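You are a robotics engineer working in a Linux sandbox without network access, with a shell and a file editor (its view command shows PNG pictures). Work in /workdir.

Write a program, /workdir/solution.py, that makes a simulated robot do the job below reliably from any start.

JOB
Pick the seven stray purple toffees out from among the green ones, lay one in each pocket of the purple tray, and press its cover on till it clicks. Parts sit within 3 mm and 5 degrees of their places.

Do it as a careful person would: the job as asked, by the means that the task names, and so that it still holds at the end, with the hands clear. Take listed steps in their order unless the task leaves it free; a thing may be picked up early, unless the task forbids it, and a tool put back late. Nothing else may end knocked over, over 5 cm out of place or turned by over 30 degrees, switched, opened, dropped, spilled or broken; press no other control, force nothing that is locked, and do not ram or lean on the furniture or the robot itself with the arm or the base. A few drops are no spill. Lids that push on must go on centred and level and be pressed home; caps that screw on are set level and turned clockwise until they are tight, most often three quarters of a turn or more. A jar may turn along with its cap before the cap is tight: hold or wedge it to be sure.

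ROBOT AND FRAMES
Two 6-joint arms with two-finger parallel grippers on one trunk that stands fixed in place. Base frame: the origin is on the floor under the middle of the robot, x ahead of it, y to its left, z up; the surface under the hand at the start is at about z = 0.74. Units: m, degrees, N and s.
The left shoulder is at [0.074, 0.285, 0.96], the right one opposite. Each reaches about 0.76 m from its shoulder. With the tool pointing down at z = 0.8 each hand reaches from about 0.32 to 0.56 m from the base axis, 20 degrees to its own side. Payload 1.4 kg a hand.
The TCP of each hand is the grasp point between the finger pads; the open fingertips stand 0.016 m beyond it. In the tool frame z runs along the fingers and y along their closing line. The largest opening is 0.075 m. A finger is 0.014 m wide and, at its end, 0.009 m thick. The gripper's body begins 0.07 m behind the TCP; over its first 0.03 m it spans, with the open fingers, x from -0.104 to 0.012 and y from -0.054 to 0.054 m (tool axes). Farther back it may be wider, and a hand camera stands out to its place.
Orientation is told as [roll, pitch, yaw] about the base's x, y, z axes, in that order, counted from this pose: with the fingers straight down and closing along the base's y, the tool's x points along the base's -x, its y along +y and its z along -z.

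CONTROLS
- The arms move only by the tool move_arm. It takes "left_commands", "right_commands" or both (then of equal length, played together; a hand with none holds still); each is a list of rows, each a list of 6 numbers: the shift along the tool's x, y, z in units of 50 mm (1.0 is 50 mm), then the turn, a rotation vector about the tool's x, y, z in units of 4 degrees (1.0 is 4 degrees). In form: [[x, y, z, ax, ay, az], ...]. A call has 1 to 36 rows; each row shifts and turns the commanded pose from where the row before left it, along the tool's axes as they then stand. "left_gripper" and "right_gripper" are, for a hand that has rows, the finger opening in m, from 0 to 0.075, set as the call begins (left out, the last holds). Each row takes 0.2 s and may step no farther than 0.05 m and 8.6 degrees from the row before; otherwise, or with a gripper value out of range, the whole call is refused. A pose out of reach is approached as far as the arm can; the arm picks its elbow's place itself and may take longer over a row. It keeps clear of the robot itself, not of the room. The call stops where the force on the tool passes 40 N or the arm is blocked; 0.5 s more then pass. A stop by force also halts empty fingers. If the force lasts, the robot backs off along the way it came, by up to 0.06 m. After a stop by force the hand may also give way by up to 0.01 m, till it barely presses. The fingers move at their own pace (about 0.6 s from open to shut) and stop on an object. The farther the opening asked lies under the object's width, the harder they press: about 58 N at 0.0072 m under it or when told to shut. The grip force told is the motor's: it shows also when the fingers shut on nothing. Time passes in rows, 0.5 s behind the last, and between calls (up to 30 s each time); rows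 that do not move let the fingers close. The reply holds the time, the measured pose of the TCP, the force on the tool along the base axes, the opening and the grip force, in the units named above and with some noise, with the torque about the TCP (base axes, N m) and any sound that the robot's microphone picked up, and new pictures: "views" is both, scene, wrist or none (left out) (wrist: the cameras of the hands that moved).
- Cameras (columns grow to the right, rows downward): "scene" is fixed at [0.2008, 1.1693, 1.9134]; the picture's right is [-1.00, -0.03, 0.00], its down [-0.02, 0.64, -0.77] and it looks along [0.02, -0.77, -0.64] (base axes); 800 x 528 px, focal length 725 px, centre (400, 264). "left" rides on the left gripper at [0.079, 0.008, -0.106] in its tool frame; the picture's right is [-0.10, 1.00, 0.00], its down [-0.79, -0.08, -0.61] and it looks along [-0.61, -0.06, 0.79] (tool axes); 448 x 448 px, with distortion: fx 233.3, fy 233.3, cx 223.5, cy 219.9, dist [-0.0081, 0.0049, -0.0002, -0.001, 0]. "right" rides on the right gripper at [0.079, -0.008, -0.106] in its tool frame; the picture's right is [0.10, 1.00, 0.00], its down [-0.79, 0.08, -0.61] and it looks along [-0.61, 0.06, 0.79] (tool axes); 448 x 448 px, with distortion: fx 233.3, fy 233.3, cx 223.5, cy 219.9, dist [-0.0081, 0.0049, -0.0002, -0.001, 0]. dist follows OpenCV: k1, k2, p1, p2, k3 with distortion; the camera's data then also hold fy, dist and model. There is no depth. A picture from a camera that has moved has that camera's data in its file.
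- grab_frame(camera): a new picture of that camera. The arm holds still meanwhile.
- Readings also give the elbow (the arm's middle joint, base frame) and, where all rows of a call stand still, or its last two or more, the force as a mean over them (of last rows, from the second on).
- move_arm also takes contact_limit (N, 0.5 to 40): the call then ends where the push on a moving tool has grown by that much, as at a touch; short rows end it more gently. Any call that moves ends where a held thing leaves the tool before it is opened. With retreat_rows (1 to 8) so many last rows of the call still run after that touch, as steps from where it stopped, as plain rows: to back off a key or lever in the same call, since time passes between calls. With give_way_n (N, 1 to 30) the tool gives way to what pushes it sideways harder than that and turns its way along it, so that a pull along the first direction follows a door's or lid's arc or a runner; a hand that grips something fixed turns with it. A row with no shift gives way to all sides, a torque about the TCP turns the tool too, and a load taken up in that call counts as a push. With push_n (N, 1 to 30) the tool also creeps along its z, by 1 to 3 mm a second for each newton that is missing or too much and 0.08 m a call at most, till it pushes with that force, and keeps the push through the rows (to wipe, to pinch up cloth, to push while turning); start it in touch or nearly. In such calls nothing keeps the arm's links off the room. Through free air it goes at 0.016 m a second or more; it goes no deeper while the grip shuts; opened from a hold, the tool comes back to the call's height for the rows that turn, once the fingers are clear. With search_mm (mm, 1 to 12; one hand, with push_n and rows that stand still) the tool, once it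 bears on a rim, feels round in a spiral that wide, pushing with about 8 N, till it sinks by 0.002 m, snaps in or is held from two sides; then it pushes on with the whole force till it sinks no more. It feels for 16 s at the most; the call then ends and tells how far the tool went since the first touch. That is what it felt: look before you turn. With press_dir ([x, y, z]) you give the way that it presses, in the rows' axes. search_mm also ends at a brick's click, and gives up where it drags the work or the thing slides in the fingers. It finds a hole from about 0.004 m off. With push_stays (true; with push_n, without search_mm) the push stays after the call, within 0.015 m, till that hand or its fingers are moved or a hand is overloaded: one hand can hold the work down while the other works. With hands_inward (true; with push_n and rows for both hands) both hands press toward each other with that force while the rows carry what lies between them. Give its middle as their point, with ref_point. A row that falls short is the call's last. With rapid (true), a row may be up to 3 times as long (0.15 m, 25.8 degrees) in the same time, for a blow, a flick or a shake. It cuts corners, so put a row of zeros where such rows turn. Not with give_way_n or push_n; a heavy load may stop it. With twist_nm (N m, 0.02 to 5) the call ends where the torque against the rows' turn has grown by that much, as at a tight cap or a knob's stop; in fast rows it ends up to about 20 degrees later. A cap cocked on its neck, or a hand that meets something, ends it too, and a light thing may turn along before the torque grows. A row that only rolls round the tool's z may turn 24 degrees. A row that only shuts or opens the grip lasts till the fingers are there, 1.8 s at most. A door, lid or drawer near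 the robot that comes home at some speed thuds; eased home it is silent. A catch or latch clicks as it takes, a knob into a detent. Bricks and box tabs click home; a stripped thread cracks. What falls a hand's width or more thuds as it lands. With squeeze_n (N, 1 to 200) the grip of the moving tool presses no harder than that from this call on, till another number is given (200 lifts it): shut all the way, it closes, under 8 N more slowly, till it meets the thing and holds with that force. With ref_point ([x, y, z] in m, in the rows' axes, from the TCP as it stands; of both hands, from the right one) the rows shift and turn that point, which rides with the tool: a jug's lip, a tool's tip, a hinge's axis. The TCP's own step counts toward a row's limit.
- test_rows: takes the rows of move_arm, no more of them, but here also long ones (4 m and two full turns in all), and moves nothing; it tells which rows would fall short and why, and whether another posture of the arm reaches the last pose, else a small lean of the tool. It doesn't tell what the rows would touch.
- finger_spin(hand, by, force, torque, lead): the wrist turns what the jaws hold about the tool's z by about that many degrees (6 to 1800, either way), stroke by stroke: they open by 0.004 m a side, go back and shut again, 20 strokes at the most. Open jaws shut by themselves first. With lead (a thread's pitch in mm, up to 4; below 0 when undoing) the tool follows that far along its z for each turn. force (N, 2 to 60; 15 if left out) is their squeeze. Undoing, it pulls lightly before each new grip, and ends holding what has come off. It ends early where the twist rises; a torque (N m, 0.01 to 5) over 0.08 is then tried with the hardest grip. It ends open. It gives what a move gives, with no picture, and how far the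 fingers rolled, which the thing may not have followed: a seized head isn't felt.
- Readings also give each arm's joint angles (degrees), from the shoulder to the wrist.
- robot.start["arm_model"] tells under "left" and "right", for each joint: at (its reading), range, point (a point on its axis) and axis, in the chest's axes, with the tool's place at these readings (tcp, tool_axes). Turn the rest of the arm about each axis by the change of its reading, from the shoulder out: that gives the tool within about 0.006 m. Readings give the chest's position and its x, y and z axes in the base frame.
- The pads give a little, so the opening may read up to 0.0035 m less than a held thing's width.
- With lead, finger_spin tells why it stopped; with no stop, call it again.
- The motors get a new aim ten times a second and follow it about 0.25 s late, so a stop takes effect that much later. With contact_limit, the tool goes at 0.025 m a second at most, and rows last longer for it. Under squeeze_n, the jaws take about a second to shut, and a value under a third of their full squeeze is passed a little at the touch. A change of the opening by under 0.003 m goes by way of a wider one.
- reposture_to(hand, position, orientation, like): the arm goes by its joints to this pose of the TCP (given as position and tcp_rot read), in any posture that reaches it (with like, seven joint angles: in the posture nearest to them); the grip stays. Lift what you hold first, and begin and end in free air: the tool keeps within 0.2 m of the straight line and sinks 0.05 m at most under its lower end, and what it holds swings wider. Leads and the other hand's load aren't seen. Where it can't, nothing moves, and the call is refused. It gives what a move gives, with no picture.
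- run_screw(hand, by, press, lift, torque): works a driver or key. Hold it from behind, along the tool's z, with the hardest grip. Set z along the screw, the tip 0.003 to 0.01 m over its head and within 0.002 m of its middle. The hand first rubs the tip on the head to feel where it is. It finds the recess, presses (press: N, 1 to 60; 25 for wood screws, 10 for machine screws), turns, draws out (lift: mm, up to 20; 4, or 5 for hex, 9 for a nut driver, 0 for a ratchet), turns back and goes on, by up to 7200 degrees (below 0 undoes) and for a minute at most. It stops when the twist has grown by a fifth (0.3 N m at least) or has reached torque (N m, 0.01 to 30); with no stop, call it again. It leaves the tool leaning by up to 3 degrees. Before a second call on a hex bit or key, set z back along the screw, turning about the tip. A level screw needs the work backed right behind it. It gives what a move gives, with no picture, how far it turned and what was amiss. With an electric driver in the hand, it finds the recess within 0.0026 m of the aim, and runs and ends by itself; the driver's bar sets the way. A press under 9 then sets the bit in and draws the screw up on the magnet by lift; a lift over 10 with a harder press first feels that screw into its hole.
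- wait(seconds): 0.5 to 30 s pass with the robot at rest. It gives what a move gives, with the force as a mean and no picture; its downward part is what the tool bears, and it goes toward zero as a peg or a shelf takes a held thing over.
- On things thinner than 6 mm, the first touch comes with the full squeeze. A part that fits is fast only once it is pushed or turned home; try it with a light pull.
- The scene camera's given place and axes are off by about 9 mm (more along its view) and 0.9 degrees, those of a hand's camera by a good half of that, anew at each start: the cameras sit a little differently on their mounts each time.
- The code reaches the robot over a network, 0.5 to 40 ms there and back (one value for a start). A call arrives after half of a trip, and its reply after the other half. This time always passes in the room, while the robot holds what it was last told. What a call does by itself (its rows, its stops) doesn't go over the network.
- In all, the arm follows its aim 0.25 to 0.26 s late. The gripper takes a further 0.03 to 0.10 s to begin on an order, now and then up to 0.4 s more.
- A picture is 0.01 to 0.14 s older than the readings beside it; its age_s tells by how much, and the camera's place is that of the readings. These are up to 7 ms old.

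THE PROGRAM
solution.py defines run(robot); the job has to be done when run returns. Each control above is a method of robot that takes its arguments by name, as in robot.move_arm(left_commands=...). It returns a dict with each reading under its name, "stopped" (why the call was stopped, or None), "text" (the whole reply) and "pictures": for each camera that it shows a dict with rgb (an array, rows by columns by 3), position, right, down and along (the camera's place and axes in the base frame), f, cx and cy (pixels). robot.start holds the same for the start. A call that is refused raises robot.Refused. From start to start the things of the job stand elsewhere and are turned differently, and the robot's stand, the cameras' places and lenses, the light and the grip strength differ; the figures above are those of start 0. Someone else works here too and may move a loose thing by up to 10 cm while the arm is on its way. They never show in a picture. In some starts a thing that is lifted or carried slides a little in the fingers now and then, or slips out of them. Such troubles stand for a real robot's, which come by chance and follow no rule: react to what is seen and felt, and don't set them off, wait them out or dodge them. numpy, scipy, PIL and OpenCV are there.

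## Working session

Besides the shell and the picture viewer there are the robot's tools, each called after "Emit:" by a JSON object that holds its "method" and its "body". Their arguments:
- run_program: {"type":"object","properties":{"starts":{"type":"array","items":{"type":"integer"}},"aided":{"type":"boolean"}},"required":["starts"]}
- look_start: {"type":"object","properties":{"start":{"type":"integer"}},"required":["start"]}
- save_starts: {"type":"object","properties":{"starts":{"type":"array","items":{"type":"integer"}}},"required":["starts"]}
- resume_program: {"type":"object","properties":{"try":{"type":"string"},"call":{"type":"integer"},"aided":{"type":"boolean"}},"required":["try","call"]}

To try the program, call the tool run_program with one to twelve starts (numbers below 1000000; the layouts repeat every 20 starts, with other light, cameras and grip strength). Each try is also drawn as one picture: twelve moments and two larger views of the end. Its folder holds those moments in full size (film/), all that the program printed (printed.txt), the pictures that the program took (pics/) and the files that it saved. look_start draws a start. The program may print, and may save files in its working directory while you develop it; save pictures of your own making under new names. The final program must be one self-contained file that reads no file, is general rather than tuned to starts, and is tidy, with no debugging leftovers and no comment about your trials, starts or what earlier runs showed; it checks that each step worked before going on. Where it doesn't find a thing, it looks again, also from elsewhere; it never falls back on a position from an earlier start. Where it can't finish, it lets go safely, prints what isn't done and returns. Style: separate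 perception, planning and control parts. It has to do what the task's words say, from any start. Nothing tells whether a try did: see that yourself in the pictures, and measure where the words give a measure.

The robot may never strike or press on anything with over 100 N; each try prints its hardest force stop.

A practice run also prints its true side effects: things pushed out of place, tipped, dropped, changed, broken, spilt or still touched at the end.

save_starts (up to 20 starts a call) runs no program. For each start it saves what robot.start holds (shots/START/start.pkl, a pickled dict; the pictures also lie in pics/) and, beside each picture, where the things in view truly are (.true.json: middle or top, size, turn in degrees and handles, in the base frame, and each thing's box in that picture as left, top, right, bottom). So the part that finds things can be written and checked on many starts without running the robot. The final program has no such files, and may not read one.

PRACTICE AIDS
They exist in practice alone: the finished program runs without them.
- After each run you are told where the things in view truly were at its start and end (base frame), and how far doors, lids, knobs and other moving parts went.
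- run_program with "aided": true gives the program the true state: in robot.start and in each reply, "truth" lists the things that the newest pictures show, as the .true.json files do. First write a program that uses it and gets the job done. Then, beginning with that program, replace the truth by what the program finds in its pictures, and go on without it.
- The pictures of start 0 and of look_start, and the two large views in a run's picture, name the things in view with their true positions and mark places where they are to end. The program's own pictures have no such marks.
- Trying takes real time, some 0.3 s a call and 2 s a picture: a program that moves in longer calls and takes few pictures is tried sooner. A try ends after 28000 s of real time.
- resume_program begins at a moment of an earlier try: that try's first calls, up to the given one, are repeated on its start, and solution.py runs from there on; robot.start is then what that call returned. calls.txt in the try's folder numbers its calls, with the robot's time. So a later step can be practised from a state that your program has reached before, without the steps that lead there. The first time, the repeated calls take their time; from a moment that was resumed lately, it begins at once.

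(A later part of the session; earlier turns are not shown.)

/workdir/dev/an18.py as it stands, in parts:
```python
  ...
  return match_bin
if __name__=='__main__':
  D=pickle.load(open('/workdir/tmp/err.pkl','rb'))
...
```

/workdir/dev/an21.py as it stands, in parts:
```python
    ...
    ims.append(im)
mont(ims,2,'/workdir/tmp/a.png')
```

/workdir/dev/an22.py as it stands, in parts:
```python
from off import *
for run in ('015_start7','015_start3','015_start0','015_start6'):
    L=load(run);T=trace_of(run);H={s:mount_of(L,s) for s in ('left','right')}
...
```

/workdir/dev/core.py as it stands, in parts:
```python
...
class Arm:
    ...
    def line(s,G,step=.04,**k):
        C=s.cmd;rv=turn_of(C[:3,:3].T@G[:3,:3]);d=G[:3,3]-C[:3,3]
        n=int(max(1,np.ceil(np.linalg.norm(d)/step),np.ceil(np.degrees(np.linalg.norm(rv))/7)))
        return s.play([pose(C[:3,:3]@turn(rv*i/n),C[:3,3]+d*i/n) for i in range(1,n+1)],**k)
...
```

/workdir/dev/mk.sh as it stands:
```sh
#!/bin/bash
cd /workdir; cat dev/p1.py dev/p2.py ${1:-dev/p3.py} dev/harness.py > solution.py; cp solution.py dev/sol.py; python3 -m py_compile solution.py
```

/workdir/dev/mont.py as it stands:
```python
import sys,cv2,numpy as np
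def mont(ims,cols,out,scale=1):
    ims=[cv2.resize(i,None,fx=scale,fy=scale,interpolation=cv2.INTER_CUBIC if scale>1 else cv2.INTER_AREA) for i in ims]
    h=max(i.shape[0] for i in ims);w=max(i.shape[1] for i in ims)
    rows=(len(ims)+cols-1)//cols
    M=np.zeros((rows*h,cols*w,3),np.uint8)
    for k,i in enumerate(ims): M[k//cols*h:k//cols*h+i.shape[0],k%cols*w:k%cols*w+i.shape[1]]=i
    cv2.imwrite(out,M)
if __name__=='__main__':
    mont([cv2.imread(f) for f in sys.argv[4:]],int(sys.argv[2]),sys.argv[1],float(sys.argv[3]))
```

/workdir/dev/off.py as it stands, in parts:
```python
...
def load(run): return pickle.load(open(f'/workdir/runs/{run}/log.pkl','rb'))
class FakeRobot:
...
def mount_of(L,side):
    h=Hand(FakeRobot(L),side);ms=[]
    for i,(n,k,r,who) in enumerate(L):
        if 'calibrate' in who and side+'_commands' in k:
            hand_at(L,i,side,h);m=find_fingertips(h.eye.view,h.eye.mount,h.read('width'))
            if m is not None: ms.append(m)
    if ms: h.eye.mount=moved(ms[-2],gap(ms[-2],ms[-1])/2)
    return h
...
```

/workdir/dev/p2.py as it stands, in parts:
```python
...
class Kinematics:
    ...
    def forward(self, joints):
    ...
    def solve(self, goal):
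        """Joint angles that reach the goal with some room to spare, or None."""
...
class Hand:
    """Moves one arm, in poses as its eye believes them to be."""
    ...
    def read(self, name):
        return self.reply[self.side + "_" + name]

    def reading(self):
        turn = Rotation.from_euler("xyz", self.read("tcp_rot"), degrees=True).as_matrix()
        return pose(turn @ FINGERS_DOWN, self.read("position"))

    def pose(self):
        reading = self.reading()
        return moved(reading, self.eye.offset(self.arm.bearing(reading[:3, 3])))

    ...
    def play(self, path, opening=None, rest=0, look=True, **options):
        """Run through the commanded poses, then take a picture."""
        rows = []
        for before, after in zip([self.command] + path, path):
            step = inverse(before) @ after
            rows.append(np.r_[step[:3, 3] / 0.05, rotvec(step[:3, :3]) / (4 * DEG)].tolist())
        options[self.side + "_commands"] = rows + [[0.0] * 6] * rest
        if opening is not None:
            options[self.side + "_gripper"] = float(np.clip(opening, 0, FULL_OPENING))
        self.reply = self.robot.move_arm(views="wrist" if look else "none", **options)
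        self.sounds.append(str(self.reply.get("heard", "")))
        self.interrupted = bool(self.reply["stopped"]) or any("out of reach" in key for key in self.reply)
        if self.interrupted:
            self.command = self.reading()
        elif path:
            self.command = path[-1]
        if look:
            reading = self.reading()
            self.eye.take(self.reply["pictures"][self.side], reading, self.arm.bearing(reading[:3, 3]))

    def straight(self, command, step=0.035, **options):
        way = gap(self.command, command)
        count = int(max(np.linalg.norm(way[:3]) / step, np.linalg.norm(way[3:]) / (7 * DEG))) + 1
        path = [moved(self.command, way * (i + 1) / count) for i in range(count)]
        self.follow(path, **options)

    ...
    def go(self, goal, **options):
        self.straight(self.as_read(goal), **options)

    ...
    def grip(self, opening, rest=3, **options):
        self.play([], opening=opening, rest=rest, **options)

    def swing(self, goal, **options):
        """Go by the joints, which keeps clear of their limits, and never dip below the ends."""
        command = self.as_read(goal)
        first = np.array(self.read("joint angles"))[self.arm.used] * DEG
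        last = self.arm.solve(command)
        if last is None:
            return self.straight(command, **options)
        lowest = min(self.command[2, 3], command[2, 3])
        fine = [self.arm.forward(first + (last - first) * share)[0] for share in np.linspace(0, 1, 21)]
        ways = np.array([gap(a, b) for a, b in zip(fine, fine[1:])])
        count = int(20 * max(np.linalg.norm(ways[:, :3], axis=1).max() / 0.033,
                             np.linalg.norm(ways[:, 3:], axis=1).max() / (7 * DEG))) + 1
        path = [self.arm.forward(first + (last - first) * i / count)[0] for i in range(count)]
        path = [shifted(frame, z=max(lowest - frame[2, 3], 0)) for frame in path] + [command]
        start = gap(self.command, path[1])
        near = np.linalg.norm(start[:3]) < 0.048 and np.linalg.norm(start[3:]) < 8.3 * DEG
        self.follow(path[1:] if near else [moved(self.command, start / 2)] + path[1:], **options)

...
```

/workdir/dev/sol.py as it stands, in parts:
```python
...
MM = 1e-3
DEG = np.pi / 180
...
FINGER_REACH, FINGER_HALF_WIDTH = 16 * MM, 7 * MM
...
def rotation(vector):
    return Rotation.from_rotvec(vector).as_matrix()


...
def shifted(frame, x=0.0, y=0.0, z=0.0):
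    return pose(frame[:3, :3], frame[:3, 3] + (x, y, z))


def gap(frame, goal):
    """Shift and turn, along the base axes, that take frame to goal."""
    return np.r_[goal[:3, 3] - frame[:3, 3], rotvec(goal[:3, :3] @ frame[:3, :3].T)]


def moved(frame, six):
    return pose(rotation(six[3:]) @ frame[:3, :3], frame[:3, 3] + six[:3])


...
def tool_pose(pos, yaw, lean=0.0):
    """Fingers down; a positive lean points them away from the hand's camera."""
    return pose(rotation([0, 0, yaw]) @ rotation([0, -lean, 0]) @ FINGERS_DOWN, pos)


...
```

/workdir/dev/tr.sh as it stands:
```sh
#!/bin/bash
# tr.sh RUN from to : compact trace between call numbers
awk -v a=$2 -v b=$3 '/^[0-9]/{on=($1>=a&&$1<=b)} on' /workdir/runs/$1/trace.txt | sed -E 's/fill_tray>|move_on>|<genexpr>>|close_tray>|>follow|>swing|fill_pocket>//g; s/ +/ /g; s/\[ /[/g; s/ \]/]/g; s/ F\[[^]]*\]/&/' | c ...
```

```bash
cd /workdir; dev/tr.sh 015_start6 11 45 | grep -v "level\|toffees\|bin score\|pocket [0-9]\|held"; dev/tr.sh 015_start0 260 280 | grep  "sunk\|grip"; dev/tr.sh 015_start6 102 125 | grep  "sunk\|grip"
```

```text
11 22.3 pick>go r [0.2807, 0.0021, 0.7953] [13.9, 0.5, 69.0] F[1.8, 1.5, 0.1] w0.0425 g0.2 
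 # toffee [283.75 16.27 749.65] 158.91 0.89
 # steer [0.61 -0.06 -6.12 0.02 0.5 -0.16]
12 23.2 pick>steer>nudge r [0.2806, 0.0003, 0.7883] [14.6, 1.0, 68.9] F[1.9, 1.8, -0.5] w0.0425 g0.1 
 # toffee [284.2 16.06 749.64] 158.89 0.94
 # steer [1.16 1.52 0.87 0.23 -0.33 -0.02]
13 24.4 pick>nudge r [0.2829, 0.0029, 0.7742] [14.4, 0.4, 69.0] F[0.4, -1.1, 0.5] w0.0425 g0.0 
 # toffee [283.77 15.55 750.15] 159.06 0.92
 # steer [-1.53 -1.59 -1.52 -0.26 0.06 0.04]
14 25.2 pick>steer>nudge r [0.2799, 0.0014, 0.7718] [14.3, 0.8, 69.1] F[-2.5, -4.0, 0.8] w0.0425 g0.1 
 # toffee [282.53 16.57 749.75] 159.12 0.92
 # steer [0.24 0.93 0.48 0.15 0.02 -0.02]
15 26.2 pick>grip r [0.2807, 0.0011, 0.7718] [14.4, 0.7, 69.0] F[-0.6, -0.1, 0.5] w0.0333 g0.1 
16 27.4 pick>nudge r [0.2772, 0.0012, 0.7642] [0.1, 1.7, 70.4] F[2.0, 1.5, 0.5] w0.0333 g0.1 
17 29.3 pick>grip r [0.2768, 0.0013, 0.7647] [0.0, 1.5, 70.5] F[1.1, -0.2, -0.2] w0.0304 g17.0 
 # toffee [282.38 19.22 751.58] 161.16 0.86
 # grip [-0.54 18.82 8.22] planned [-0. 14.13 14.05]
18 30.8 pick>rise r [0.278, 0.0027, 0.8269] [-0.1, 1.2, 70.6] F[-0.3, -0.3, -1.4] w0.0304 g18.0 
19 34.2 put_in_pocket r [0.2544, -0.3277, 0.8299] [0.9, 1.4, -4.0] F[3.8, -0.5, -1.1] w0.0304 g17.6 
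20 35.2 put_in_pocket>go r [0.2516, -0.3291, 0.7889] [0.5, 1.8, -4.9] F[-0.8, 0.0, 2.7] w0.0304 g18.1 
21 36.3 put_in_pocket>nudge r [0.2484, -0.3309, 0.7736] [0.8, 2.8, -5.1] F[-0.5, 1.0, 1.5] w0.0304 g17.8 
 # steer [1.36 0.08 -0.28 -0.05 -0.07 0.13]
22 37.1 put_in_pocket>steer>nudge r [0.2483, -0.3309, 0.7732] [0.7, 3.0, -5.1] F[-0.7, 0.0, 0.4] w0.0304 g17.5 
 # steer [1.07 0.1 0.33 -0.04 -0.22 0.12]
23 37.9 put_in_pocket>steer>nudge r [0.2489, -0.3307, 0.7733] [0.7, 2.9, -5.0] F[-0.6, -0.6, 0.2] w0.0304 g17.7 
 # steer [0.89 0.15 0.38 -0.05 -0.16 0.13]
24 39.1 put_in_pocket>nudge r [0.2513, -0.3307, 0.7684] [0.7, 2.6, -5.0] F[-2.9, 0.7, 7.5] w0.0304 g17.3 
 # sunk [-0.56 -0.84 6.57 -0.38 -0.84 6.61 -0.56 -0.93 6.57 -0.38 -0.94 6.61]
25 40.0 put_in_pocket>nudge r [0.2512, -0.3308, 0.7684] [0.7, 2.6, -5.0] F[0.0, 0.3, 8.9] w0.0304 g18.4 
 # sunk [-0.56 -0.85 6.55 -0.38 -0.85 6.61 -0.56 -0.94 6.55 -0.38 -0.94 6.61]
26 40.8 put_in_pocket>rise r [0.2476, -0.3308, 0.7744] [0.7, 3.3, -5.1] F[0.4, -0.9, -1.2] w0.0304 g17.9 
 # steer [1.51 0.2 -0.38 -0.06 -0.45 0.17]
27 41.6 put_in_pocket>steer>nudge r [0.2518, -0.3302, 0.7751] [0.5, 2.3, -4.8] F[3.0, -1.2, -0.8] w0.0304 g17.8 
 # steer [-1.26 0.12 -1.1 0.06 0.22 0.07]
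28 42.5 put_in_pocket>steer>nudge r [0.2504, -0.3299, 0.7744] [0.6, 2.5, -4.8] F[1.5, -0.9, -1.2] w0.0304 g18.1 
 # steer [-0.76 0.06 -0.55 0.04 0.16 0.06]
29 43.7 put_in_pocket>nudge r [0.251, -0.3305, 0.7689] [0.6, 2.3, -4.8] F[-0.2, -0.3, 5.5] w0.0304 g17.5 
 # sunk [0.01 -0.93 6.87 -0.06 -0.93 6.53 0.01 -0.89 6.85 -0.06 -0.89 6.51]
30 44.5 put_in_pocket>nudge r [0.2513, -0.33, 0.7685] [0.6, 2.2, -4.7] F[1.2, -0.8, 10.5] w0.0304 g18.0 
 # sunk [0.01 -0.92 6.87 -0.07 -0.92 6.52 0.01 -0.88 6.85 -0.07 -0.88 6.49]
31 45.4 put_in_pocket>rise r [0.2475, -0.3304, 0.7741] [0.7, 2.9, -4.8] F[0.6, 0.3, -1.4] w0.0304 g17.6 
 # steer [1.62 -0.17 0.03 -0. -0.08 -0.06]
32 46.2 put_in_pocket>steer>nudge r [0.2501, -0.3304, 0.7745] [0.7, 2.6, -4.8] F[-0.5, 1.0, -0.6] w0.0304 g17.2 
 # steer [-0.79 0.15 -0.5 0.06 0.24 -0.07]
33 47.5 put_in_pocket>nudge r [0.2524, -0.3303, 0.7689] [0.6, 2.0, -4.7] F[1.0, -0.8, 6.8] w0.0304 g17.9 
 # sunk [-0.15 -2.29 7.18 -0.2 -2.29 6.56 -0.15 -2.26 7.12 -0.2 -2.26 6.51]
34 48.3 put_in_pocket>nudge r [0.2525, -0.3304, 0.7688] [0.6, 2.0, -4.7] F[0.5, -0.2, 6.8] w0.0304 g17.7 
 # sunk [-0.14 -2.32 7.12 -0.21 -2.32 6.53 -0.14 -2.28 7.07 -0.21 -2.29 6.48]
35 49.2 put_in_pocket>rise r [0.2489, -0.3305, 0.7753] [0.7, 2.6, -4.8] F[0.9, -0.6, -3.1] w0.0304 g17.7 
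36 50.4 rise r [0.248, -0.3295, 0.834] [0.7, 2.8, -4.7] F[0.3, -0.8, -2.1] w0.0304 g17.1 
37 51.7 locate_tray>look_at r [0.2762, -0.2844, 0.915] [0.3, 11.6, 5.2] F[-2.3, -0.7, -1.3] w0.0304 g17.8 
38 53.8 put_in_pocket r [0.2556, -0.3286, 0.826] [0.9, 2.9, -4.4] F[5.5, -1.1, -1.7] w0.0304 g17.8 
39 54.9 put_in_pocket>go r [0.2518, -0.3292, 0.7885] [0.4, 2.3, -4.6] F[0.4, -1.6, 0.6] w0.0304 g17.7 
40 56.0 put_in_pocket>nudge r [0.2497, -0.3306, 0.7746] [0.6, 2.3, -4.8] F[0.3, 0.3, 0.5] w0.0304 g17.8 
 # steer [-0.04 -0.41 -0.98 0.09 0.4 -0.19]
41 57.2 put_in_pocket>nudge r [0.2488, -0.3301, 0.7685] [0.7, 2.7, -4.9] F[0.3, 0.2, 10.0] w0.0304 g18.1 
 # sunk [0.37 1.41 6.5 0.31 1.41 6.64 0.37 1.44 6.49 0.31 1.44 6.62]
42 58.0 put_in_pocket>nudge r [0.2488, -0.3305, 0.7682] [0.7, 2.9, -4.9] F[-1.8, 1.6, 12.2] w0.0304 g18.0 
 # sunk [0.38 1.39 6.32 0.32 1.39 6.67 0.38 1.43 6.3 0.32 1.43 6.65]
43 58.9 put_in_pocket>rise r [0.2462, -0.3311, 0.7745] [0.7, 3.4, -5.1] F[0.2, 0.2, -3.3] w0.0304 g17.4 
 # steer [2.88 0.18 -0.08 -0.07 -0.59 0.14]
44 59.7 put_in_pocket>steer>nudge r [0.2491, -0.3299, 0.7744] [0.6, 2.9, -5.0] F[0.7, -0.2, 1.1] w0.0304 g17.9 
 # steer [0.89 0.19 -0.7 0.03 -0.22 0.27]
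45 60.9 put_in_pocket>nudge r [0.2534, -0.3301, 0.7689] [0.6, 1.9, -4.9] F[-1.4, -1.0, 6.0] w0.0304 g17.6 
 # sunk [-0.32 -3.28 7.27 -0.09 -3.28 6.51 -0.32 -3.4 7.21 -0.09 -3.4 6.44]
260 518.4 pick>grip r [0.3517, 0.1479, 0.7679] [-2.4, 15.7, -67.2] F[0.9, 0.5, -0.1] w0.0306 g16.1 
 # grip [-0.36 13.44 9.43] planned [-0. 12.41 14.77]
 # sunk [0.31 -0.39 5.33 0.36 -0.39 5.09 0.31 -0.42 5.33 0.36 -0.42 5.08]
 # sunk [0.28 -0.39 5.31 0.33 -0.39 5.06 0.28 -0.42 5.31 0.33 -0.42 5.06]
 # sunk [0.57 -2.91 5.77 0.65 -2.91 4.91 0.57 -2.95 5.83 0.65 -2.95 4.97]
 # sunk [0.57 -2.9 5.78 0.62 -2.9 4.88 0.57 -2.92 5.85 0.62 -2.93 4.96]
 # sunk [0.6 -0.56 5.76 0.54 -0.56 5.41 0.6 -0.53 5.86 0.54 -0.53 5.51]
 # sunk [0.49 -1.17 5.53 0.43 -1.17 5.01 0.49 -1.14 5.64 0.43 -1.14 5.12]
102 154.0 pick>grip r [0.3423, -0.0518, 0.7634] [2.5, 6.8, -1.9] F[1.6, 1.7, 1.0] w0.0305 g18.4 
 # grip [-0.15 15.67 9.23] planned [-0. 13.26 14.47]
 # sunk [-0.24 -0.9 5.94 -0.35 -0.9 5.89 -0.24 -0.84 5.84 -0.35 -0.85 5.78]
 # sunk [-0.24 -1. 5.97 -0.34 -1. 5.89 -0.24 -0.95 5.86 -0.34 -0.95 5.77]
 # sunk [-0.75 -3.98 6.38 -0.72 -3.99 5.63 -0.75 -4. 6.33 -0.72 -4. 5.58]
 # sunk [-0.73 -3.97 6.43 -0.71 -3.98 5.64 -0.73 -3.99 6.37 -0.71 -3.99 5.57]
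 # sunk [-0.66 -0.23 6.01 -0.63 -0.23 5.77 -0.66 -0.25 5.96 -0.63 -0.25 5.72]
 # sunk [-0.65 -0.24 5.96 -0.62 -0.24 5.76 -0.65 -0.25 5.9 -0.62 -0.25 5.71]
 # sunk [0.65 -1.09 5.69 0.69 -1.09 5.66 0.65 -1.11 5.76 0.69 -1.11 5.72]
 # sunk [0.68 -1.1 5.7 0.69 -1.1 5.65 0.68 -1.1 5.77 0.69 -1.1 5.72]
```

```bash
cd /workdir/dev
cat > an23.py <<'E'
from off import *
import matplotlib; matplotlib.use('Agg'); import matplotlib.pyplot as plt
def ik(arm,goal,q):
    w=np.array([1,1,1,.2,.2,.2])
    for _ in range(6):
        f,J=arm.forward(q);q=q+np.linalg.solve(J*w[:,None],w*gap(f,goal))
    return q
def series(run,side):
    L=load(run);h=Hand(FakeRobot(L),side);cmd=h.reading();out=[];prev=None
    for i,(n,k,r,who) in enumerate(L):
        if side+'_commands' not in k: continue
        before=cmd
        for row in k[side+'_commands']: cmd=cmd@pose(rotation(np.array(row[3:])*4*DEG),np.array(row[:3])*.05)
        h.reply=r;q0=np.array(h.read('joint angles'))[h.arm.used]*DEG;q=ik(h.arm,h.reading(),q0)
        if r['stopped'] or any('out of reach' in a for a in r): cmd=h.reading();prev=None;continue
        c=ik(h.arm,cmd,q0)
        if prev is not None: out.append((i,(c-q)/DEG,(q-prev[0])/DEG,(c-prev[1])/DEG,q/DEG,who,np.array(h.read('force')),(q-q0)/DEG))
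        prev=q,c
    return out
if __name__=='__main__':
    fig,ax=plt.subplots(4,6,figsize=(20,11))
    for a,(run,side) in zip(ax,(('015_start7','right'),('015_start0','right'),('015_start6','right'),('015_start6','left'))):
        S=[s for s in series(run,side) if np.abs(s[3]).max()<6 and abs(s[6][2])<4.5]
        E=np.array([s[1] for s in S]);D=np.array([s[2] for s in S])
        for j in range(6): a[j].plot(np.clip(D[:,j],-2,2),E[:,j],'.');a[j].grid();a[j].set_title(f'{run} {side} j{j}')
    plt.tight_layout();plt.savefig('/workdir/tmp/a.png',dpi=80)
E
python3 an23.py
```

```text
Traceback (most recent call last):
  File "/workdir/dev/an23.py", line 2, in <module>
    import matplotlib; matplotlib.use('Agg'); import matplotlib.pyplot as plt
    ^^^^^^^^^^^^^^^^^
ModuleNotFoundError: No module named 'matplotlib'
```

View /workdir/tmp/a.png

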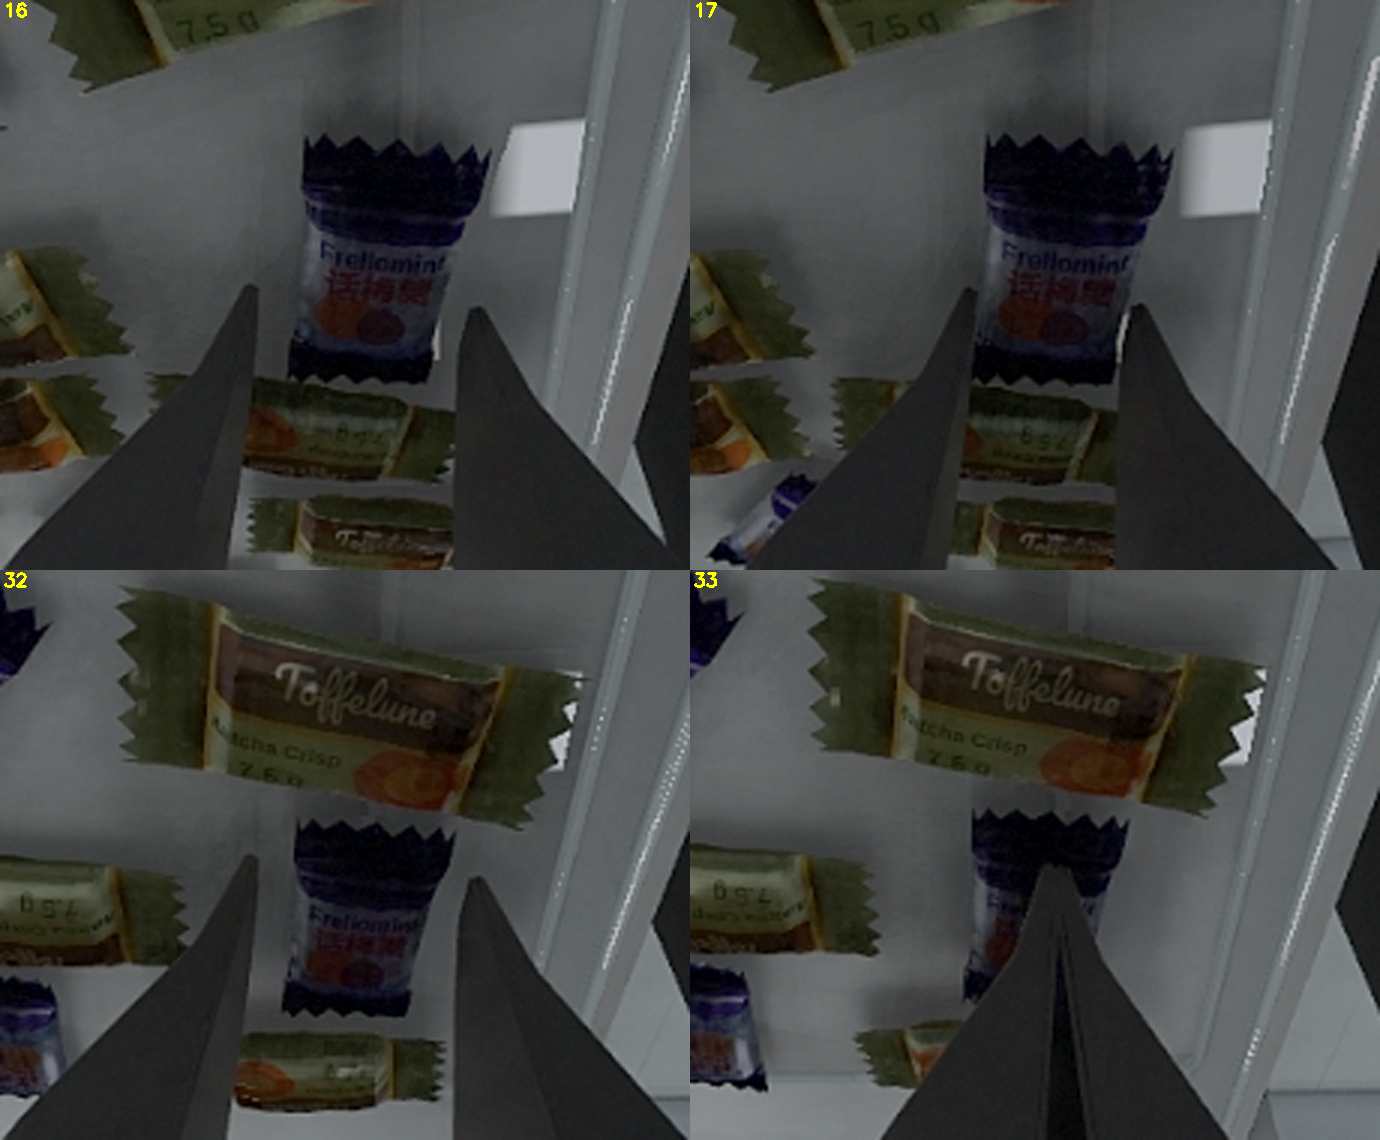

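```bash
cd /workdir/dev; cat > plot.py <<'E'
import cv2,numpy as np
def scat(x,y,xr,yr,title='',size=(260,230),cols=None):
    im=np.full((size[1],size[0],3),255,np.uint8)
    X=lambda v:int((v-xr[0])/(xr[1]-xr[0])*(size[0]-1));Y=lambda v:int((yr[1]-v)/(yr[1]-yr[0])*(size[1]-1))
    for g in np.linspace(*yr,9): cv2.line(im,(0,Y(g)),(size[0],Y(g)),(225,225,225))
    cv2.line(im,(X(0),0),(X(0),size[1]),(150,150,150));cv2.line(im,(0,Y(0)),(size[0],Y(0)),(150,150,150))
    for k,(a,b) in enumerate(zip(np.clip(x,*xr),np.clip(y,*yr))): cv2.circle(im,(X(a),Y(b)),2,(200,0,0) if cols is None else cols[k],-1)
    cv2.putText(im,title,(3,12),0,.4,(0,0,200));cv2.rectangle(im,(0,0),(size[0]-1,size[1]-1),(0,0,0));return im
E
sed -i '/matplotlib/d' an23.py; python3 - <<'E'
s=open('an23.py').read();s=s[:s.index("    fig,ax")]+'''    from plot import scat
    ims=[]
    for run,side in (('015_start7','right'),('015_start0','right'),('015_start6','right'),('015_start6','left')):
        S=[s for s in series(run,side) if np.abs(s[3]).max()<9 and abs(s[6][2])<4.5]
        E=np.array([s[1] for s in S]);D=np.array([s[2] for s in S])
        for j in range(6): ims.append(scat(D[:,j],E[:,j],(-2,2),(-1,1),f'{run[4:]} {side} j{j}'))
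    mont(ims,6,'/workdir/tmp/a.png')
''';open('an23.py','w').write(s)
E
python3 an23.py
```

```text
(no output)
```

View /workdir/tmp/a.png

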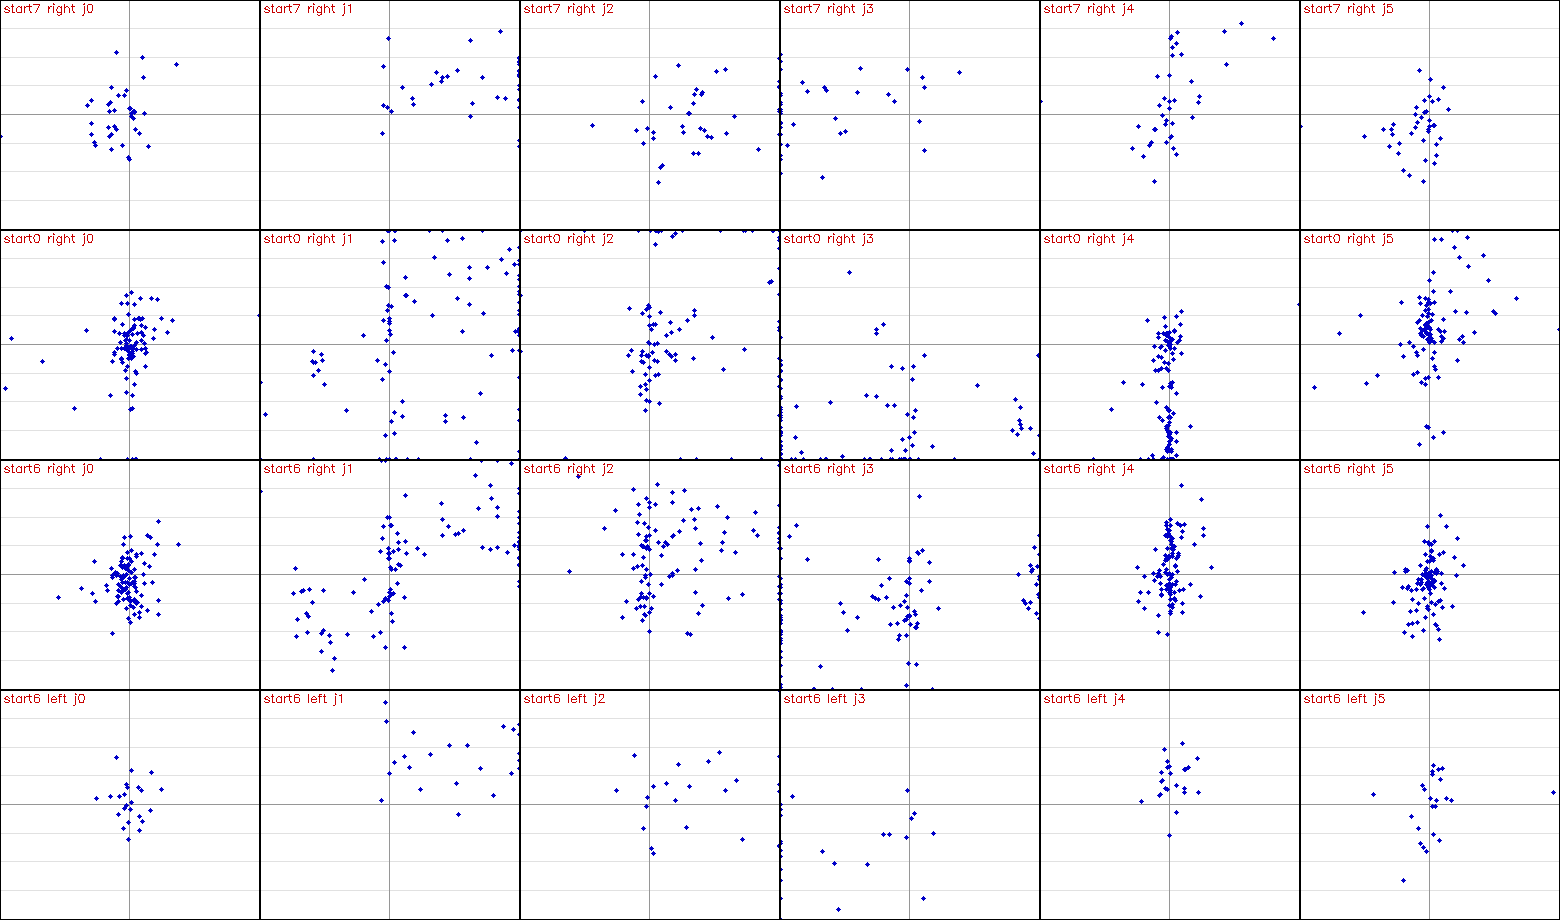

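```bash
cd /workdir/dev; cat > e12.py <<'E'


def run(robot):
    h = Hand(robot, "right"); l = Hand(robot, "left")
    l.swing(tool_pose((0.28, 0.40, 0.98), 0), look=False)
    goal = tool_pose((0.30, -0.40, 0.83), 0, -10 * DEG)
    def show(tag):
        print(tag, h.reply["time"], (gap(h.command, h.reading()) / ([MM] * 3 + [DEG] * 3)).round(1), h.read("force"))
    rng = np.random.default_rng(0)
    for trial in range(4):
        h.swing(shifted(goal, *rng.uniform(-.05, .05, 2), 0.06), look=False, opening=0.03)
        h.go(shifted(goal, z=0.015), look=False); show("go")
        h.straight(goal, step=0.008, look=False); show("down")
        if trial % 2:
            for k in range(3):
                h.reply = robot.wait(seconds=0.5); show("  wait")
        for k in range(3):
            h.play([], rest=1, look=False); show("  zero")
        h.grip(0.0365, look=False); show("  open")
        h.grip(0.03, look=False); show("  shut")
        h.reply = robot.wait(seconds=3); show("  wait3")
    for trial in range(6):
        h.swing(shifted(goal, *rng.uniform(-.05, .05, 2), 0.06), look=False)
        h.straight(goal, look=False); show("go")
        path = [moved(goal, np.r_[np.array([1, 1, 1]) * a * MM, 0, 0, 0]) for a in (3, -2.5, 2, -1.6, 1.2, -0.8, 0.4, 0) for _ in range(1 + trial % 2)]
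        h.play(path, look=False); show("  dither")
        h.grip(0.0365 if trial % 2 else 0.03, look=False); show("  grip")
E
./mk.sh dev/e12.py
```

```text
(no output)
```

Emit:
{"method": "run_program", "body": {"starts": [7]}}

```text
start 7: the program ran to its end; ended at 94 s after 67 calls; force stops 0; side effects: none; picture: runs/016_start7/film.png
truly, at the start (base frame, m): tasting tray middle [0.335, -0.53, 0.747], turned -64.0 degrees; purple toffee middle [0.24, -0.134, 0.752], turned 172.0 degrees; purple toffee middle [0.235, -0.281, 0.752], turned 168.0 degrees; purple toffee middle [0.334, -0.094, 0.752], turned -11.0 degrees; purple toffee middle [0.319, -0.193, 0.752], turned 134.0 degrees; purple toffee middle [0.322, -0.331, 0.752], turned -83.0 degrees; purple toffee middle [0.401, -0.139, 0.752], turned 9.0 degrees; purple toffee middle [0.417, -0.252, 0.752], turned -177.0 degrees; tray cover middle [0.602, -0.401, 0.765], turned -100.0 degrees; stand post middle [0.343, 0.055, 0.795], turned -90.0 degrees; green toffee middle [0.255, -0.079, 0.752], turned -89.0 degrees; green toffee middle [0.315, -0.141, 0.752], turned -96.0 degrees; green toffee middle [0.242, -0.344, 0.752], turned 99.0 degrees; stand post middle [0.343, 0.125, 0.795], turned -90.0 degrees; green toffee middle [0.408, -0.349, 0.752], turned -94.0 degrees; green toffee middle [0.241, -0.185, 0.752], turned 77.0 degrees
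truly, at the end (base frame, m): tasting tray middle [0.335, -0.53, 0.747], turned -64.0 degrees; purple toffee middle [0.24, -0.134, 0.752], turned 172.0 degrees; purple toffee middle [0.235, -0.281, 0.752], turned 168.0 degrees; purple toffee middle [0.334, -0.094, 0.752], turned -11.0 degrees; purple toffee middle [0.319, -0.193, 0.752], turned 134.0 degrees; purple toffee middle [0.322, -0.331, 0.752], turned -83.0 degrees; purple toffee middle [0.401, -0.139, 0.752], turned 9.0 degrees; purple toffee middle [0.417, -0.252, 0.752], turned -177.0 degrees; tray cover middle [0.602, -0.401, 0.765], turned -100.0 degrees; green toffee middle [0.242, -0.344, 0.752], turned 99.0 degrees; green toffee middle [0.408, -0.349, 0.752], turned -94.0 degrees; green toffee middle [0.326, -0.278, 0.752], turned -87.0 degrees; green toffee middle [0.413, -0.309, 0.752], turned 98.0 degrees; green toffee middle [0.338, -0.242, 0.752], turned 93.0 degrees; green toffee middle [0.255, -0.235, 0.752], turned -106.0 degrees; low sweet bin middle [0.328, -0.214, 0.765], turned -90.0 degrees
.1, 0.3]
  zero 23.5 [ 1.2 -1.6  1.4 -0.5 -0.2  0.2] [-0.7, -0.5, 0.6]
  open 24.8 [ 0.4 -1.2  0.5 -0.3  0.1  0.3] [-0.2, 0.4, -0.1]
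  shut 26.1 [ 0.5 -0.9  0.5 -0.2 -0.   0.1] [0.5, -0.5, -0.1]
  wait3 29.6 [ 0.5 -0.9  0.5 -0.2  0.   0. ] [-0.8, 0.0, 0.3]
go 31.7 [ 1.7  1.8 -0.1 -0.  -0.2 -0.3] [2.2, 0.3, 0.8]
down 32.6 [ 1.1  1.5  1.1 -0.  -0.3 -0.3] [0.1, -1.0, 0.7]
  zero 33.3 [ 1.   1.6  1.2 -0.  -0.3 -0.3] [0.6, 0.3, 0.3]
  zero 34.0 [ 1.   1.6  1.2 -0.  -0.3 -0.3] [-0.4, 0.7, 0.4]
  zero 34.7 [ 0.9  1.6  1.2 -0.  -0.3 -0.3] [0.8, 0.7, 0.1]
  open 36.1 [ 1.3  1.4  1.  -0.  -0.4 -0.3] [-0.1, 0.2, 0.4]
  shut 37.4 [ 1.   1.3 -0.2  0.1 -0.1 -0. ] [-1.1, 0.5, 0.5]
  wait3 40.9 [ 1.   1.2 -0.2  0.1 -0.1 -0. ] [-0.4, 0.2, 0.4]
go 43.0 [ 1.2  1.2  2.   0.2 -0.1  0.1] [1.2, 0.4, 0.6]
down 43.9 [ 1.7  0.9  1.4  0.2 -0.1  0.1] [-0.5, 0.7, 0.8]
  wait 44.9 [ 1.6  1.   1.6  0.2 -0.1  0.1] [-0.4, -0.2, 0.5]
  wait 45.9 [ 1.6  0.9  1.6  0.2 -0.1  0.1] [0.2, -0.5, 0.9]
  wait 46.9 [ 1.6  0.9  1.5  0.2 -0.1  0.1] [0.2, 0.1, 0.0]
  zero 47.6 [ 1.5  0.9  1.5  0.2 -0.1  0.1] [0.2, 0.1, 0.4]
  zero 48.3 [ 1.5  0.9  1.5  0.2 -0.1  0.1] [-0.6, 0.8, 0.6]
  zero 49.0 [ 1.5  0.9  1.5  0.2 -0.1  0.1] [0.3, 0.2, 0.0]
  open 50.4 [ 0.5  0.4  0.5  0.1 -0.1 -0.1] [-0.5, 0.6, -0.4]
  shut 51.7 [ 0.4  0.3  0.4  0.1 -0.1 -0.1] [-0.5, 0.0, -0.6]
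  wait3 55.2 [ 0.4  0.3  0.4  0.1 -0.1 -0.1] [0.1, 0.9, 0.5]
go 57.4 [ 1.4  0.6  1.9  0.2 -0.4 -0.2] [1.7, 0.0, 0.3]
  dither 59.6 [ 1.2  0.5  0.6  0.2 -0.4 -0.1] [0.9, 0.2, 0.4]
  grip 60.7 [ 1.2  0.5  0.5  0.2 -0.4 -0.1] [-0.3, -0.1, 0.1]
go 62.9 [-0.5 -2.3 -1.3 -0.   0.4  0.1] [1.9, -1.7, -0.1]
  dither 66.7 [-1.1 -0.2 -1.3 -0.1  0.4 -0.1] [-0.4, -0.8, -0.7]
  grip 68.0 [-1.  -0.2 -1.3 -0.1  0.4 -0.1] [0.0, 0.3, -0.5]
go 70.2 [ 0.2 -1.7 -1.5 -0.3  0.3  0.1] [2.2, -1.8, 0.8]
  dither 72.3 [-0.6 -0.7 -1.8 -0.3  0.2 -0. ] [0.2, -0.1, -0.7]
  grip 73.7 [-0.4 -0.5 -1.1 -0.2  0.3 -0.1] [-0.4, 0.5, -0.5]
go 75.9 [ 0.4 -1.5 -0.7 -0.2  0.1  0.1] [3.5, -1.8, -1.1]
  dither 79.7 [-0.6 -0.7 -1.5 -0.2  0.2  0. ] [1.2, -1.0, 0.0]
  grip 81.0 [-0.4 -0.4 -1.1 -0.2  0.2  0. ] [-0.7, -0.8, -0.8]
go 83.2 [-0.4 -0.3 -2.  -0.2  0.6 -0.1] [2.3, -0.8, -0.5]
  dither 85.3 [-0.5  0.1 -2.3 -0.2  0.5  0. ] [-0.2, -0.5, -0.6]
  grip 86.7 [-0.1 -0.1 -1.7 -0.2  0.4  0. ] [0.4, -0.4, -0.1]
go 88.5 [ 0.6 -1.7  1.  -0.3 -0.2  0.1] [-1.7, -0.5, 0.9]
  dither 92.2 [ 0.  -0.7 -0.3 -0.2  0.  -0.1] [-1.5, 0.0, 0.2]
  grip 93.6 [ 0.1 -0.5 -0.2 -0.3 -0.   0.1] [0.3, -0.1, -0.1]
```

```bash
cd /workdir
dev/tr.sh 015_start3 0 300 150 | grep  "sunk\|NEXT\|plan \|places\|# grip\|slip\|refit\|recover\|filled" | cut -c1-170
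```

```text
 # NEXT [253.77 -108.7 749.17] 167.89
 # plan 109 (4, np.float64(12.1), 0.042, array([0., 0., 0.]), np.float64(0.003))
 # grip [-0.2 -2.45 13.05] planned [0. -3.61 14.32]
 # sunk [0.96 -0.01 2.74 0.74 -0.01 2.93 0.95 0.1 2.72 0.74 0.1 2.91]
 # ['empty', 'empty', 'empty', 'empty', 'empty', 'empty', 'filled']
 # NEXT [342.66 -159.59 749.03] 96.87
 # plan 0 None
 # places [([70.0, -80.0], 165), ([70.0, -80.0], 75), ([70.0, -80.0], 120), ([70.0, -80.0], 30)]
 # plan 7 None
 # NEXT [332.66 -164.59 749.03] 96.87
 # plan 10 (4, np.float64(27.9), 0.037, array([15., 0., 0.]), np.float64(0.0012))
 # grip [-0.04 10.03 11.32] planned [-0. 8.26 14.47]
 # sunk [-0.55 -0.61 3.44 -0.59 -0.61 3.55 -0.55 -0.59 3.48 -0.59 -0.59 3.59]
 # ['empty', 'empty', 'empty', 'empty', 'empty', 'filled', 'filled']
 # NEXT [252.94 41.34 749.72] 172.51
 # plan 154 (4, np.float64(15.2), 0.042, array([0., 0., 0.]), np.float64(0.0025))
 # grip [-0.21 11.73 13.67] planned [-0. 11.39 14.32]
 # sunk [1.07 -3.54 4.27 0.85 -3.55 3.65 1.07 -3.43 4.37 0.85 -3.44 3.75]
 # ['empty', 'empty', 'empty', 'empty', 'filled', 'filled', 'unclear']
 # ['empty', 'empty', 'empty', 'empty', 'filled', 'filled', 'filled']
 # NEXT [332.73 -16.95 748.28] 134.41
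 # plan 16 (2, np.float64(10.7), 0.042, array([0., 0., 0.]), np.float64(0.0031))
78 145.2 recover>rise r [0.3348, -0.0193, 0.8323] [2.3, -2.2, 44.2] F[0.1, 0.5, -1.2] w0.0002 g0.0 
 # ['empty', 'empty', 'empty', 'empty', 'filled', 'filled', 'filled']
 # NEXT [434.63 -73.87 745.37] 2.91
 # plan 146 (0, np.float64(16.3), 0.042, array([-15., -0., 0.]), np.float64(0.0028))
 # ['empty', 'empty', 'empty', 'empty', 'filled', 'filled', 'filled']
 # NEXT [348.1 84.25 746.46] 169.19
 # plan 48 (2, np.float64(32.6), 0.037, array([0., 0., 0.]), np.float64(0.0025))
90 178.9 recover>rise r [0.3459, 0.0651, 0.8347] [4.3, 2.7, 78.6] F[3.9, 4.9, 0.0] w0.0373 g0.1 
 # ['empty', 'empty', 'empty', 'empty', 'filled', 'filled', 'filled']
 # NEXT [419.33 38.77 745.21] 8.69
 # plan 74 None
 # places [([70.0, -80.0], 165), ([70.0, -80.0], 75), ([70.0, -80.0], 120), ([70.0, -80.0], 30)]
 # plan 84 (0, 1.9, 0.042, array([0., 0., 0.]), np.float64(0.0066))
 # grip [0.33 7.54 12.61] planned [-0. 8.26 14.47]
 # NEXT [250.58 -146.38 752.] 74.8
 # plan 152 (0, np.float64(1.5), 0.042, array([0., 0., 0.]), np.float64(0.005))
 # grip [-0.04 -0.99 12.87] planned [0. -2.59 14.77]
 # sunk [-0.18 2.22 1.9 0.01 2.22 2.33 -0.18 2.12 1.97 0.01 2.12 2.39]
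 # ['empty', 'empty', 'empty', 'filled', 'filled', 'filled', 'filled']
 # NEXT [333.51 -14.44 747.03] 134.57
 # plan 16 (1, np.float64(26.6), 0.042, array([0., 0., 0.]), np.float64(0.0033))
 # grip [-0.27 7.18 13.46] planned [-0. 6.39 14.32]
138 273.2 recover>rise r [0.2834, -0.3507, 0.9152] [1.9, 20.5, -12.1] F[0.5, -0.1, -1.4] w0.0302 g16.0 
139 276.5 recover r [0.3279, -0.02, 0.8343] [1.4, -2.7, 44.3] F[3.3, 4.0, 0.2] w0.0302 g16.2 
140 277.5 recover>set_down>go r [0.3299, -0.0186, 0.7939] [1.4, -3.0, 44.1] F[0.0, 0.3, 2.0] w0.0302 g16.0 
141 278.8 recover>set_down>nudge r [0.3273, -0.0196, 0.7704] [1.4, -3.1, 44.3] F[-0.6, 0.1, 0.6] w0.0302 g16.2 
142 280.1 recover>set_down>release>grip r [0.3272, -0.0201, 0.7695] [1.4, -3.0, 44.5] F[-0.2, -1.3, -0.4] w0.0363 g0.1 
143 281.5 recover>set_down>release>rise r [0.3257, -0.0225, 0.8271] [1.4, -2.3, 44.4] F[-1.5, -2.0, -1.3] w0.0363 g0.1 
144 282.2 recover>rise r [0.326, -0.0219, 0.8404] [1.4, -2.5, 44.4] F[0.6, -0.6, -0.4] w0.0363 g0.0 
 # ['empty', 'empty', 'empty', 'filled', 'filled', 'filled', 'filled']
 # NEXT [439.45 -75.78 747.42] 3.03
 # plan 115 (0, np.float64(30.3), 0.037, array([-15., -0., 0.]), np.float64(0.0047))
 # grip [-0.3 4.84 13.53] planned [-0. 2.41 14.77]
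 # sunk [-0.81 0.67 1.84 -0.45 0.66 2.09 -0.81 0.48 1.93 -0.45 0.48 2.18]
 # ['empty', 'empty', 'filled', 'filled', 'filled', 'filled', 'filled']
 # NEXT [355.55 85.88 746.44] 168.7
 # plan 46 (0, np.float64(48.3), 0.037, array([0., 0., 0.]), np.float64(0.0027))
170 331.2 recover>rise r [0.3429, 0.0608, 0.8296] [2.7, 4.1, 78.8] F[-4.5, -7.0, -0.5] w0.0375 g0.1 
 # ['empty', 'empty', 'filled', 'filled', 'filled', 'filled', 'filled']
 # NEXT [338.49 -13.14 748.51] 134.56
 # NEXT [355.86 86.53 746.64] 168.86
 # NEXT [328.49 -18.14 748.51] 134.56
 # plan 16 (0, np.float64(56.6), 0.042, array([0., 0., 0.]), np.float64(0.0036))
 # grip [-0.18 1.06 12.99] planned [-0. 1.39 14.32]
200 388.5 recover>rise r [0.2053, -0.3226, 0.7956] [2.7, -3.6, -1.7] F[4.5, 1.0, 4.2] w0.0306 g16.7 [('right hand out of reach, approached as far as t
201 391.7 recover r [0.3268, -0.0164, 0.8253] [2.5, -3.8, 44.4] F[-4.3, -4.8, -0.3] w0.0306 g17.0 
202 392.6 recover>set_down>go r [0.3272, -0.0169, 0.7846] [2.6, -3.6, 44.4] F[0.8, 0.2, 0.7] w0.0306 g16.6 
203 393.9 recover>set_down>nudge r [0.3304, -0.0183, 0.7658] [2.2, -3.4, 44.3] F[-2.9, -1.3, 3.7] w0.0306 g16.7 
204 395.3 recover>set_down>release>grip r [0.3303, -0.0181, 0.7659] [2.2, -3.4, 44.3] F[-1.0, -1.1, 2.5] w0.0374 g0.0 
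205 396.6 recover>set_down>release>rise r [0.3286, -0.0212, 0.824] [2.2, -2.6, 44.3] F[2.5, 2.4, -1.6] w0.0374 g0.0 
```

```bash
cd /workdir; dev/tr.sh 015_start3 81 90 200 | grep -v "level\|bin score\|pocket [0-9]"; python3 - <<'E'
import pickle
L=pickle.load(open('/workdir/runs/015_start3/log.pkl','rb'))
for i in (86,87,88,89,199): print(i,L[i][2]['right_joint angles'],[(k,v) for k,v in L[i][2].items() if 'reach' in k])
E
ls runs/015_start3/map*; cd runs/015_start3; python3 - <<'E'
import cv2,sys,numpy as np; sys.path.insert(0,'/workdir/dev')
from mont import mont
ims=[]
for k in (2,3,4,5,10,11):
    im=cv2.imread(f'map{k:02d}.png');im=cv2.resize(im,None,fx=480/im.shape[0],fy=480/im.shape[0]);cv2.putText(im,str(k),(3,20),0,.7,(0,255,255),2);ims.append(im)
mont(ims,3,'/workdir/tmp/a.png')
E
```

```text
81 154.2 survey>look_at r [0.3279, -0.0017, 0.9026] [2.1, -4.8, 48.8] F[4.8, 3.7, 0.8] w0.0037 g0.1 
 # toffees [([435, -74, 745], 0.92), ([332, -14, 749], 0.97), ([418, 40, 746], 0.92), ([349, 85, 747], 0.94)]
 # NEXT [434.63 -73.87 745.37] 2.91
82 156.4 plan>examine>look_at r [0.448, -0.0676, 0.8242] [2.4, 6.4, 31.1] F[-4.8, -2.7, -0.4] w0.0037 g0.1 
 # toffees [([414, -79, 735], 0.97), ([398, 36, 731], 0.86)]
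 # toffees [([415, -77, 751], 0.97), ([399, 39, 750], 0.92), ([331, 89, 749], 0.58), ([315, -16, 759], 0.42)]
 # toffees [([417, -75, 750], 0.97)]
 # plan 146 (0, np.float64(16.3), 0.042, array([-15., -0., 0.]), np.float64(0.0028))
83 162.6 pick r [0.4132, -0.0748, 0.8162] [6.5, 11.7, -89.1] F[4.5, 1.2, -1.7] w0.042 g0.1 
 # toffee [420.26 -75.31 750.69] 0.35 0.06
 # toffees []
84 166.1 inspect_tray>look_at r [0.3172, -0.3509, 0.8276] [1.6, 27.7, -11.4] F[-1.8, 1.4, -0.1] w0.0044 g0.1 
 # ['empty', 'empty', 'empty', 'empty', 'filled', 'filled', 'filled']
85 168.6 survey>locate_bin>look_at r [0.3025, -0.1046, 0.9207] [1.2, 5.7, 39.9] F[-0.6, -1.6, -2.2] w0.0044 g0.1 
 # toffees [([334, -12, 747], 0.89), ([435, -73, 743], 0.86), ([352, 88, 746], 0.83)]
 # toffees [([439, -76, 749], 0.86), ([337, -14, 750], 0.89), ([356, 86, 746], 0.86)]
 # toffees [([337, -14, 750], 0.89), ([439, -76, 749], 0.86), ([356, 86, 746], 0.86)]
86 172.1 survey>look_at r [0.3255, -0.0008, 0.9025] [2.3, -4.6, 48.5] F[-3.0, -4.1, -1.1] w0.0044 g0.0 
 # toffees [([433, -75, 745], 0.92), ([331, -14, 747], 0.97), ([417, 40, 744], 0.92), ([348, 84, 746], 0.92)]
 # NEXT [348.1 84.25 746.46] 169.19
87 174.1 plan>examine>look_at r [0.3525, 0.0873, 0.8304] [2.3, -5.2, 52.7] F[-5.9, -8.8, -0.7] w0.0044 g0.1 
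 # toffees [([413, 38, 746], 0.94), ([344, 82, 748], 0.92)]
 # toffees [([413, 37, 751], 0.92), ([345, 81, 752], 0.94)]
 # toffees [([345, 81, 752], 0.92)]
 # plan 48 (2, np.float64(32.6), 0.037, array([0., 0., 0.]), np.float64(0.0025))
88 176.7 pick r [0.3447, 0.0695, 0.8294] [4.3, 2.1, 78.7] F[1.6, 1.9, 1.1] w0.0373 g0.0 
 # toffee [346.24 79.06 754.43] 168.8 0.94
89 177.7 pick>go r [0.3548, 0.0767, 0.8119] [2.5, -1.1, 78.5] F[3.5, 2.6, 5.4] w0.0371 g0.0 
 # toffee [345.58 79.81 753.11] 169.2 0.83
 # steer [-12.03 -11.62 -29.24 -3.33 2.78 0.57]
90 178.9 recover>rise r [0.3459, 0.0651, 0.8347] [4.3, 2.7, 78.6] F[3.9, 4.9, 0.0] w0.0373 g0.1 
86 [47.5, 35.8, 0.0, 74.6, 65.1, 87.6, -1.0] []
87 [52.2, 63.1, 0.0, 41.9, 69.8, 87.7, -0.5] []
88 [53.6, 71.7, 0.0, 26.4, 85.6, 87.0, -25.2] []
89 [53.3, 68.8, 0.0, 35.5, 75.8, 87.3, -25.3] []
199 [-10.0, -3.0, 0.0, 154.2, 25.6, 86.8, -8.3] [('right hand out of reach, approached as far as the arm can', "row 3 (row 3: the arm would meet the robot's body; short by 0.006 m and 0.0 degrees)")]
runs/015_start3/map01.png
runs/015_start3/map02.png
runs/015_start3/map03.png
runs/015_start3/map04.png
runs/015_start3/map05.png
runs/015_start3/map06.png
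runs/015_start3/map07.png
runs/015_start3/map08.png
runs/015_start3/map09.png
runs/015_start3/map10.png
runs/015_start3/map11.png
runs/015_start3/map12.png
runs/015_start3/map13.png
runs/015_start3/map14.png
runs/015_start3/map15.png
runs/015_start3/map16.png
runs/015_start3/map17.png
runs/015_start3/map18.png
runs/015_start3/map19.png
runs/015_start3/map20.png
```

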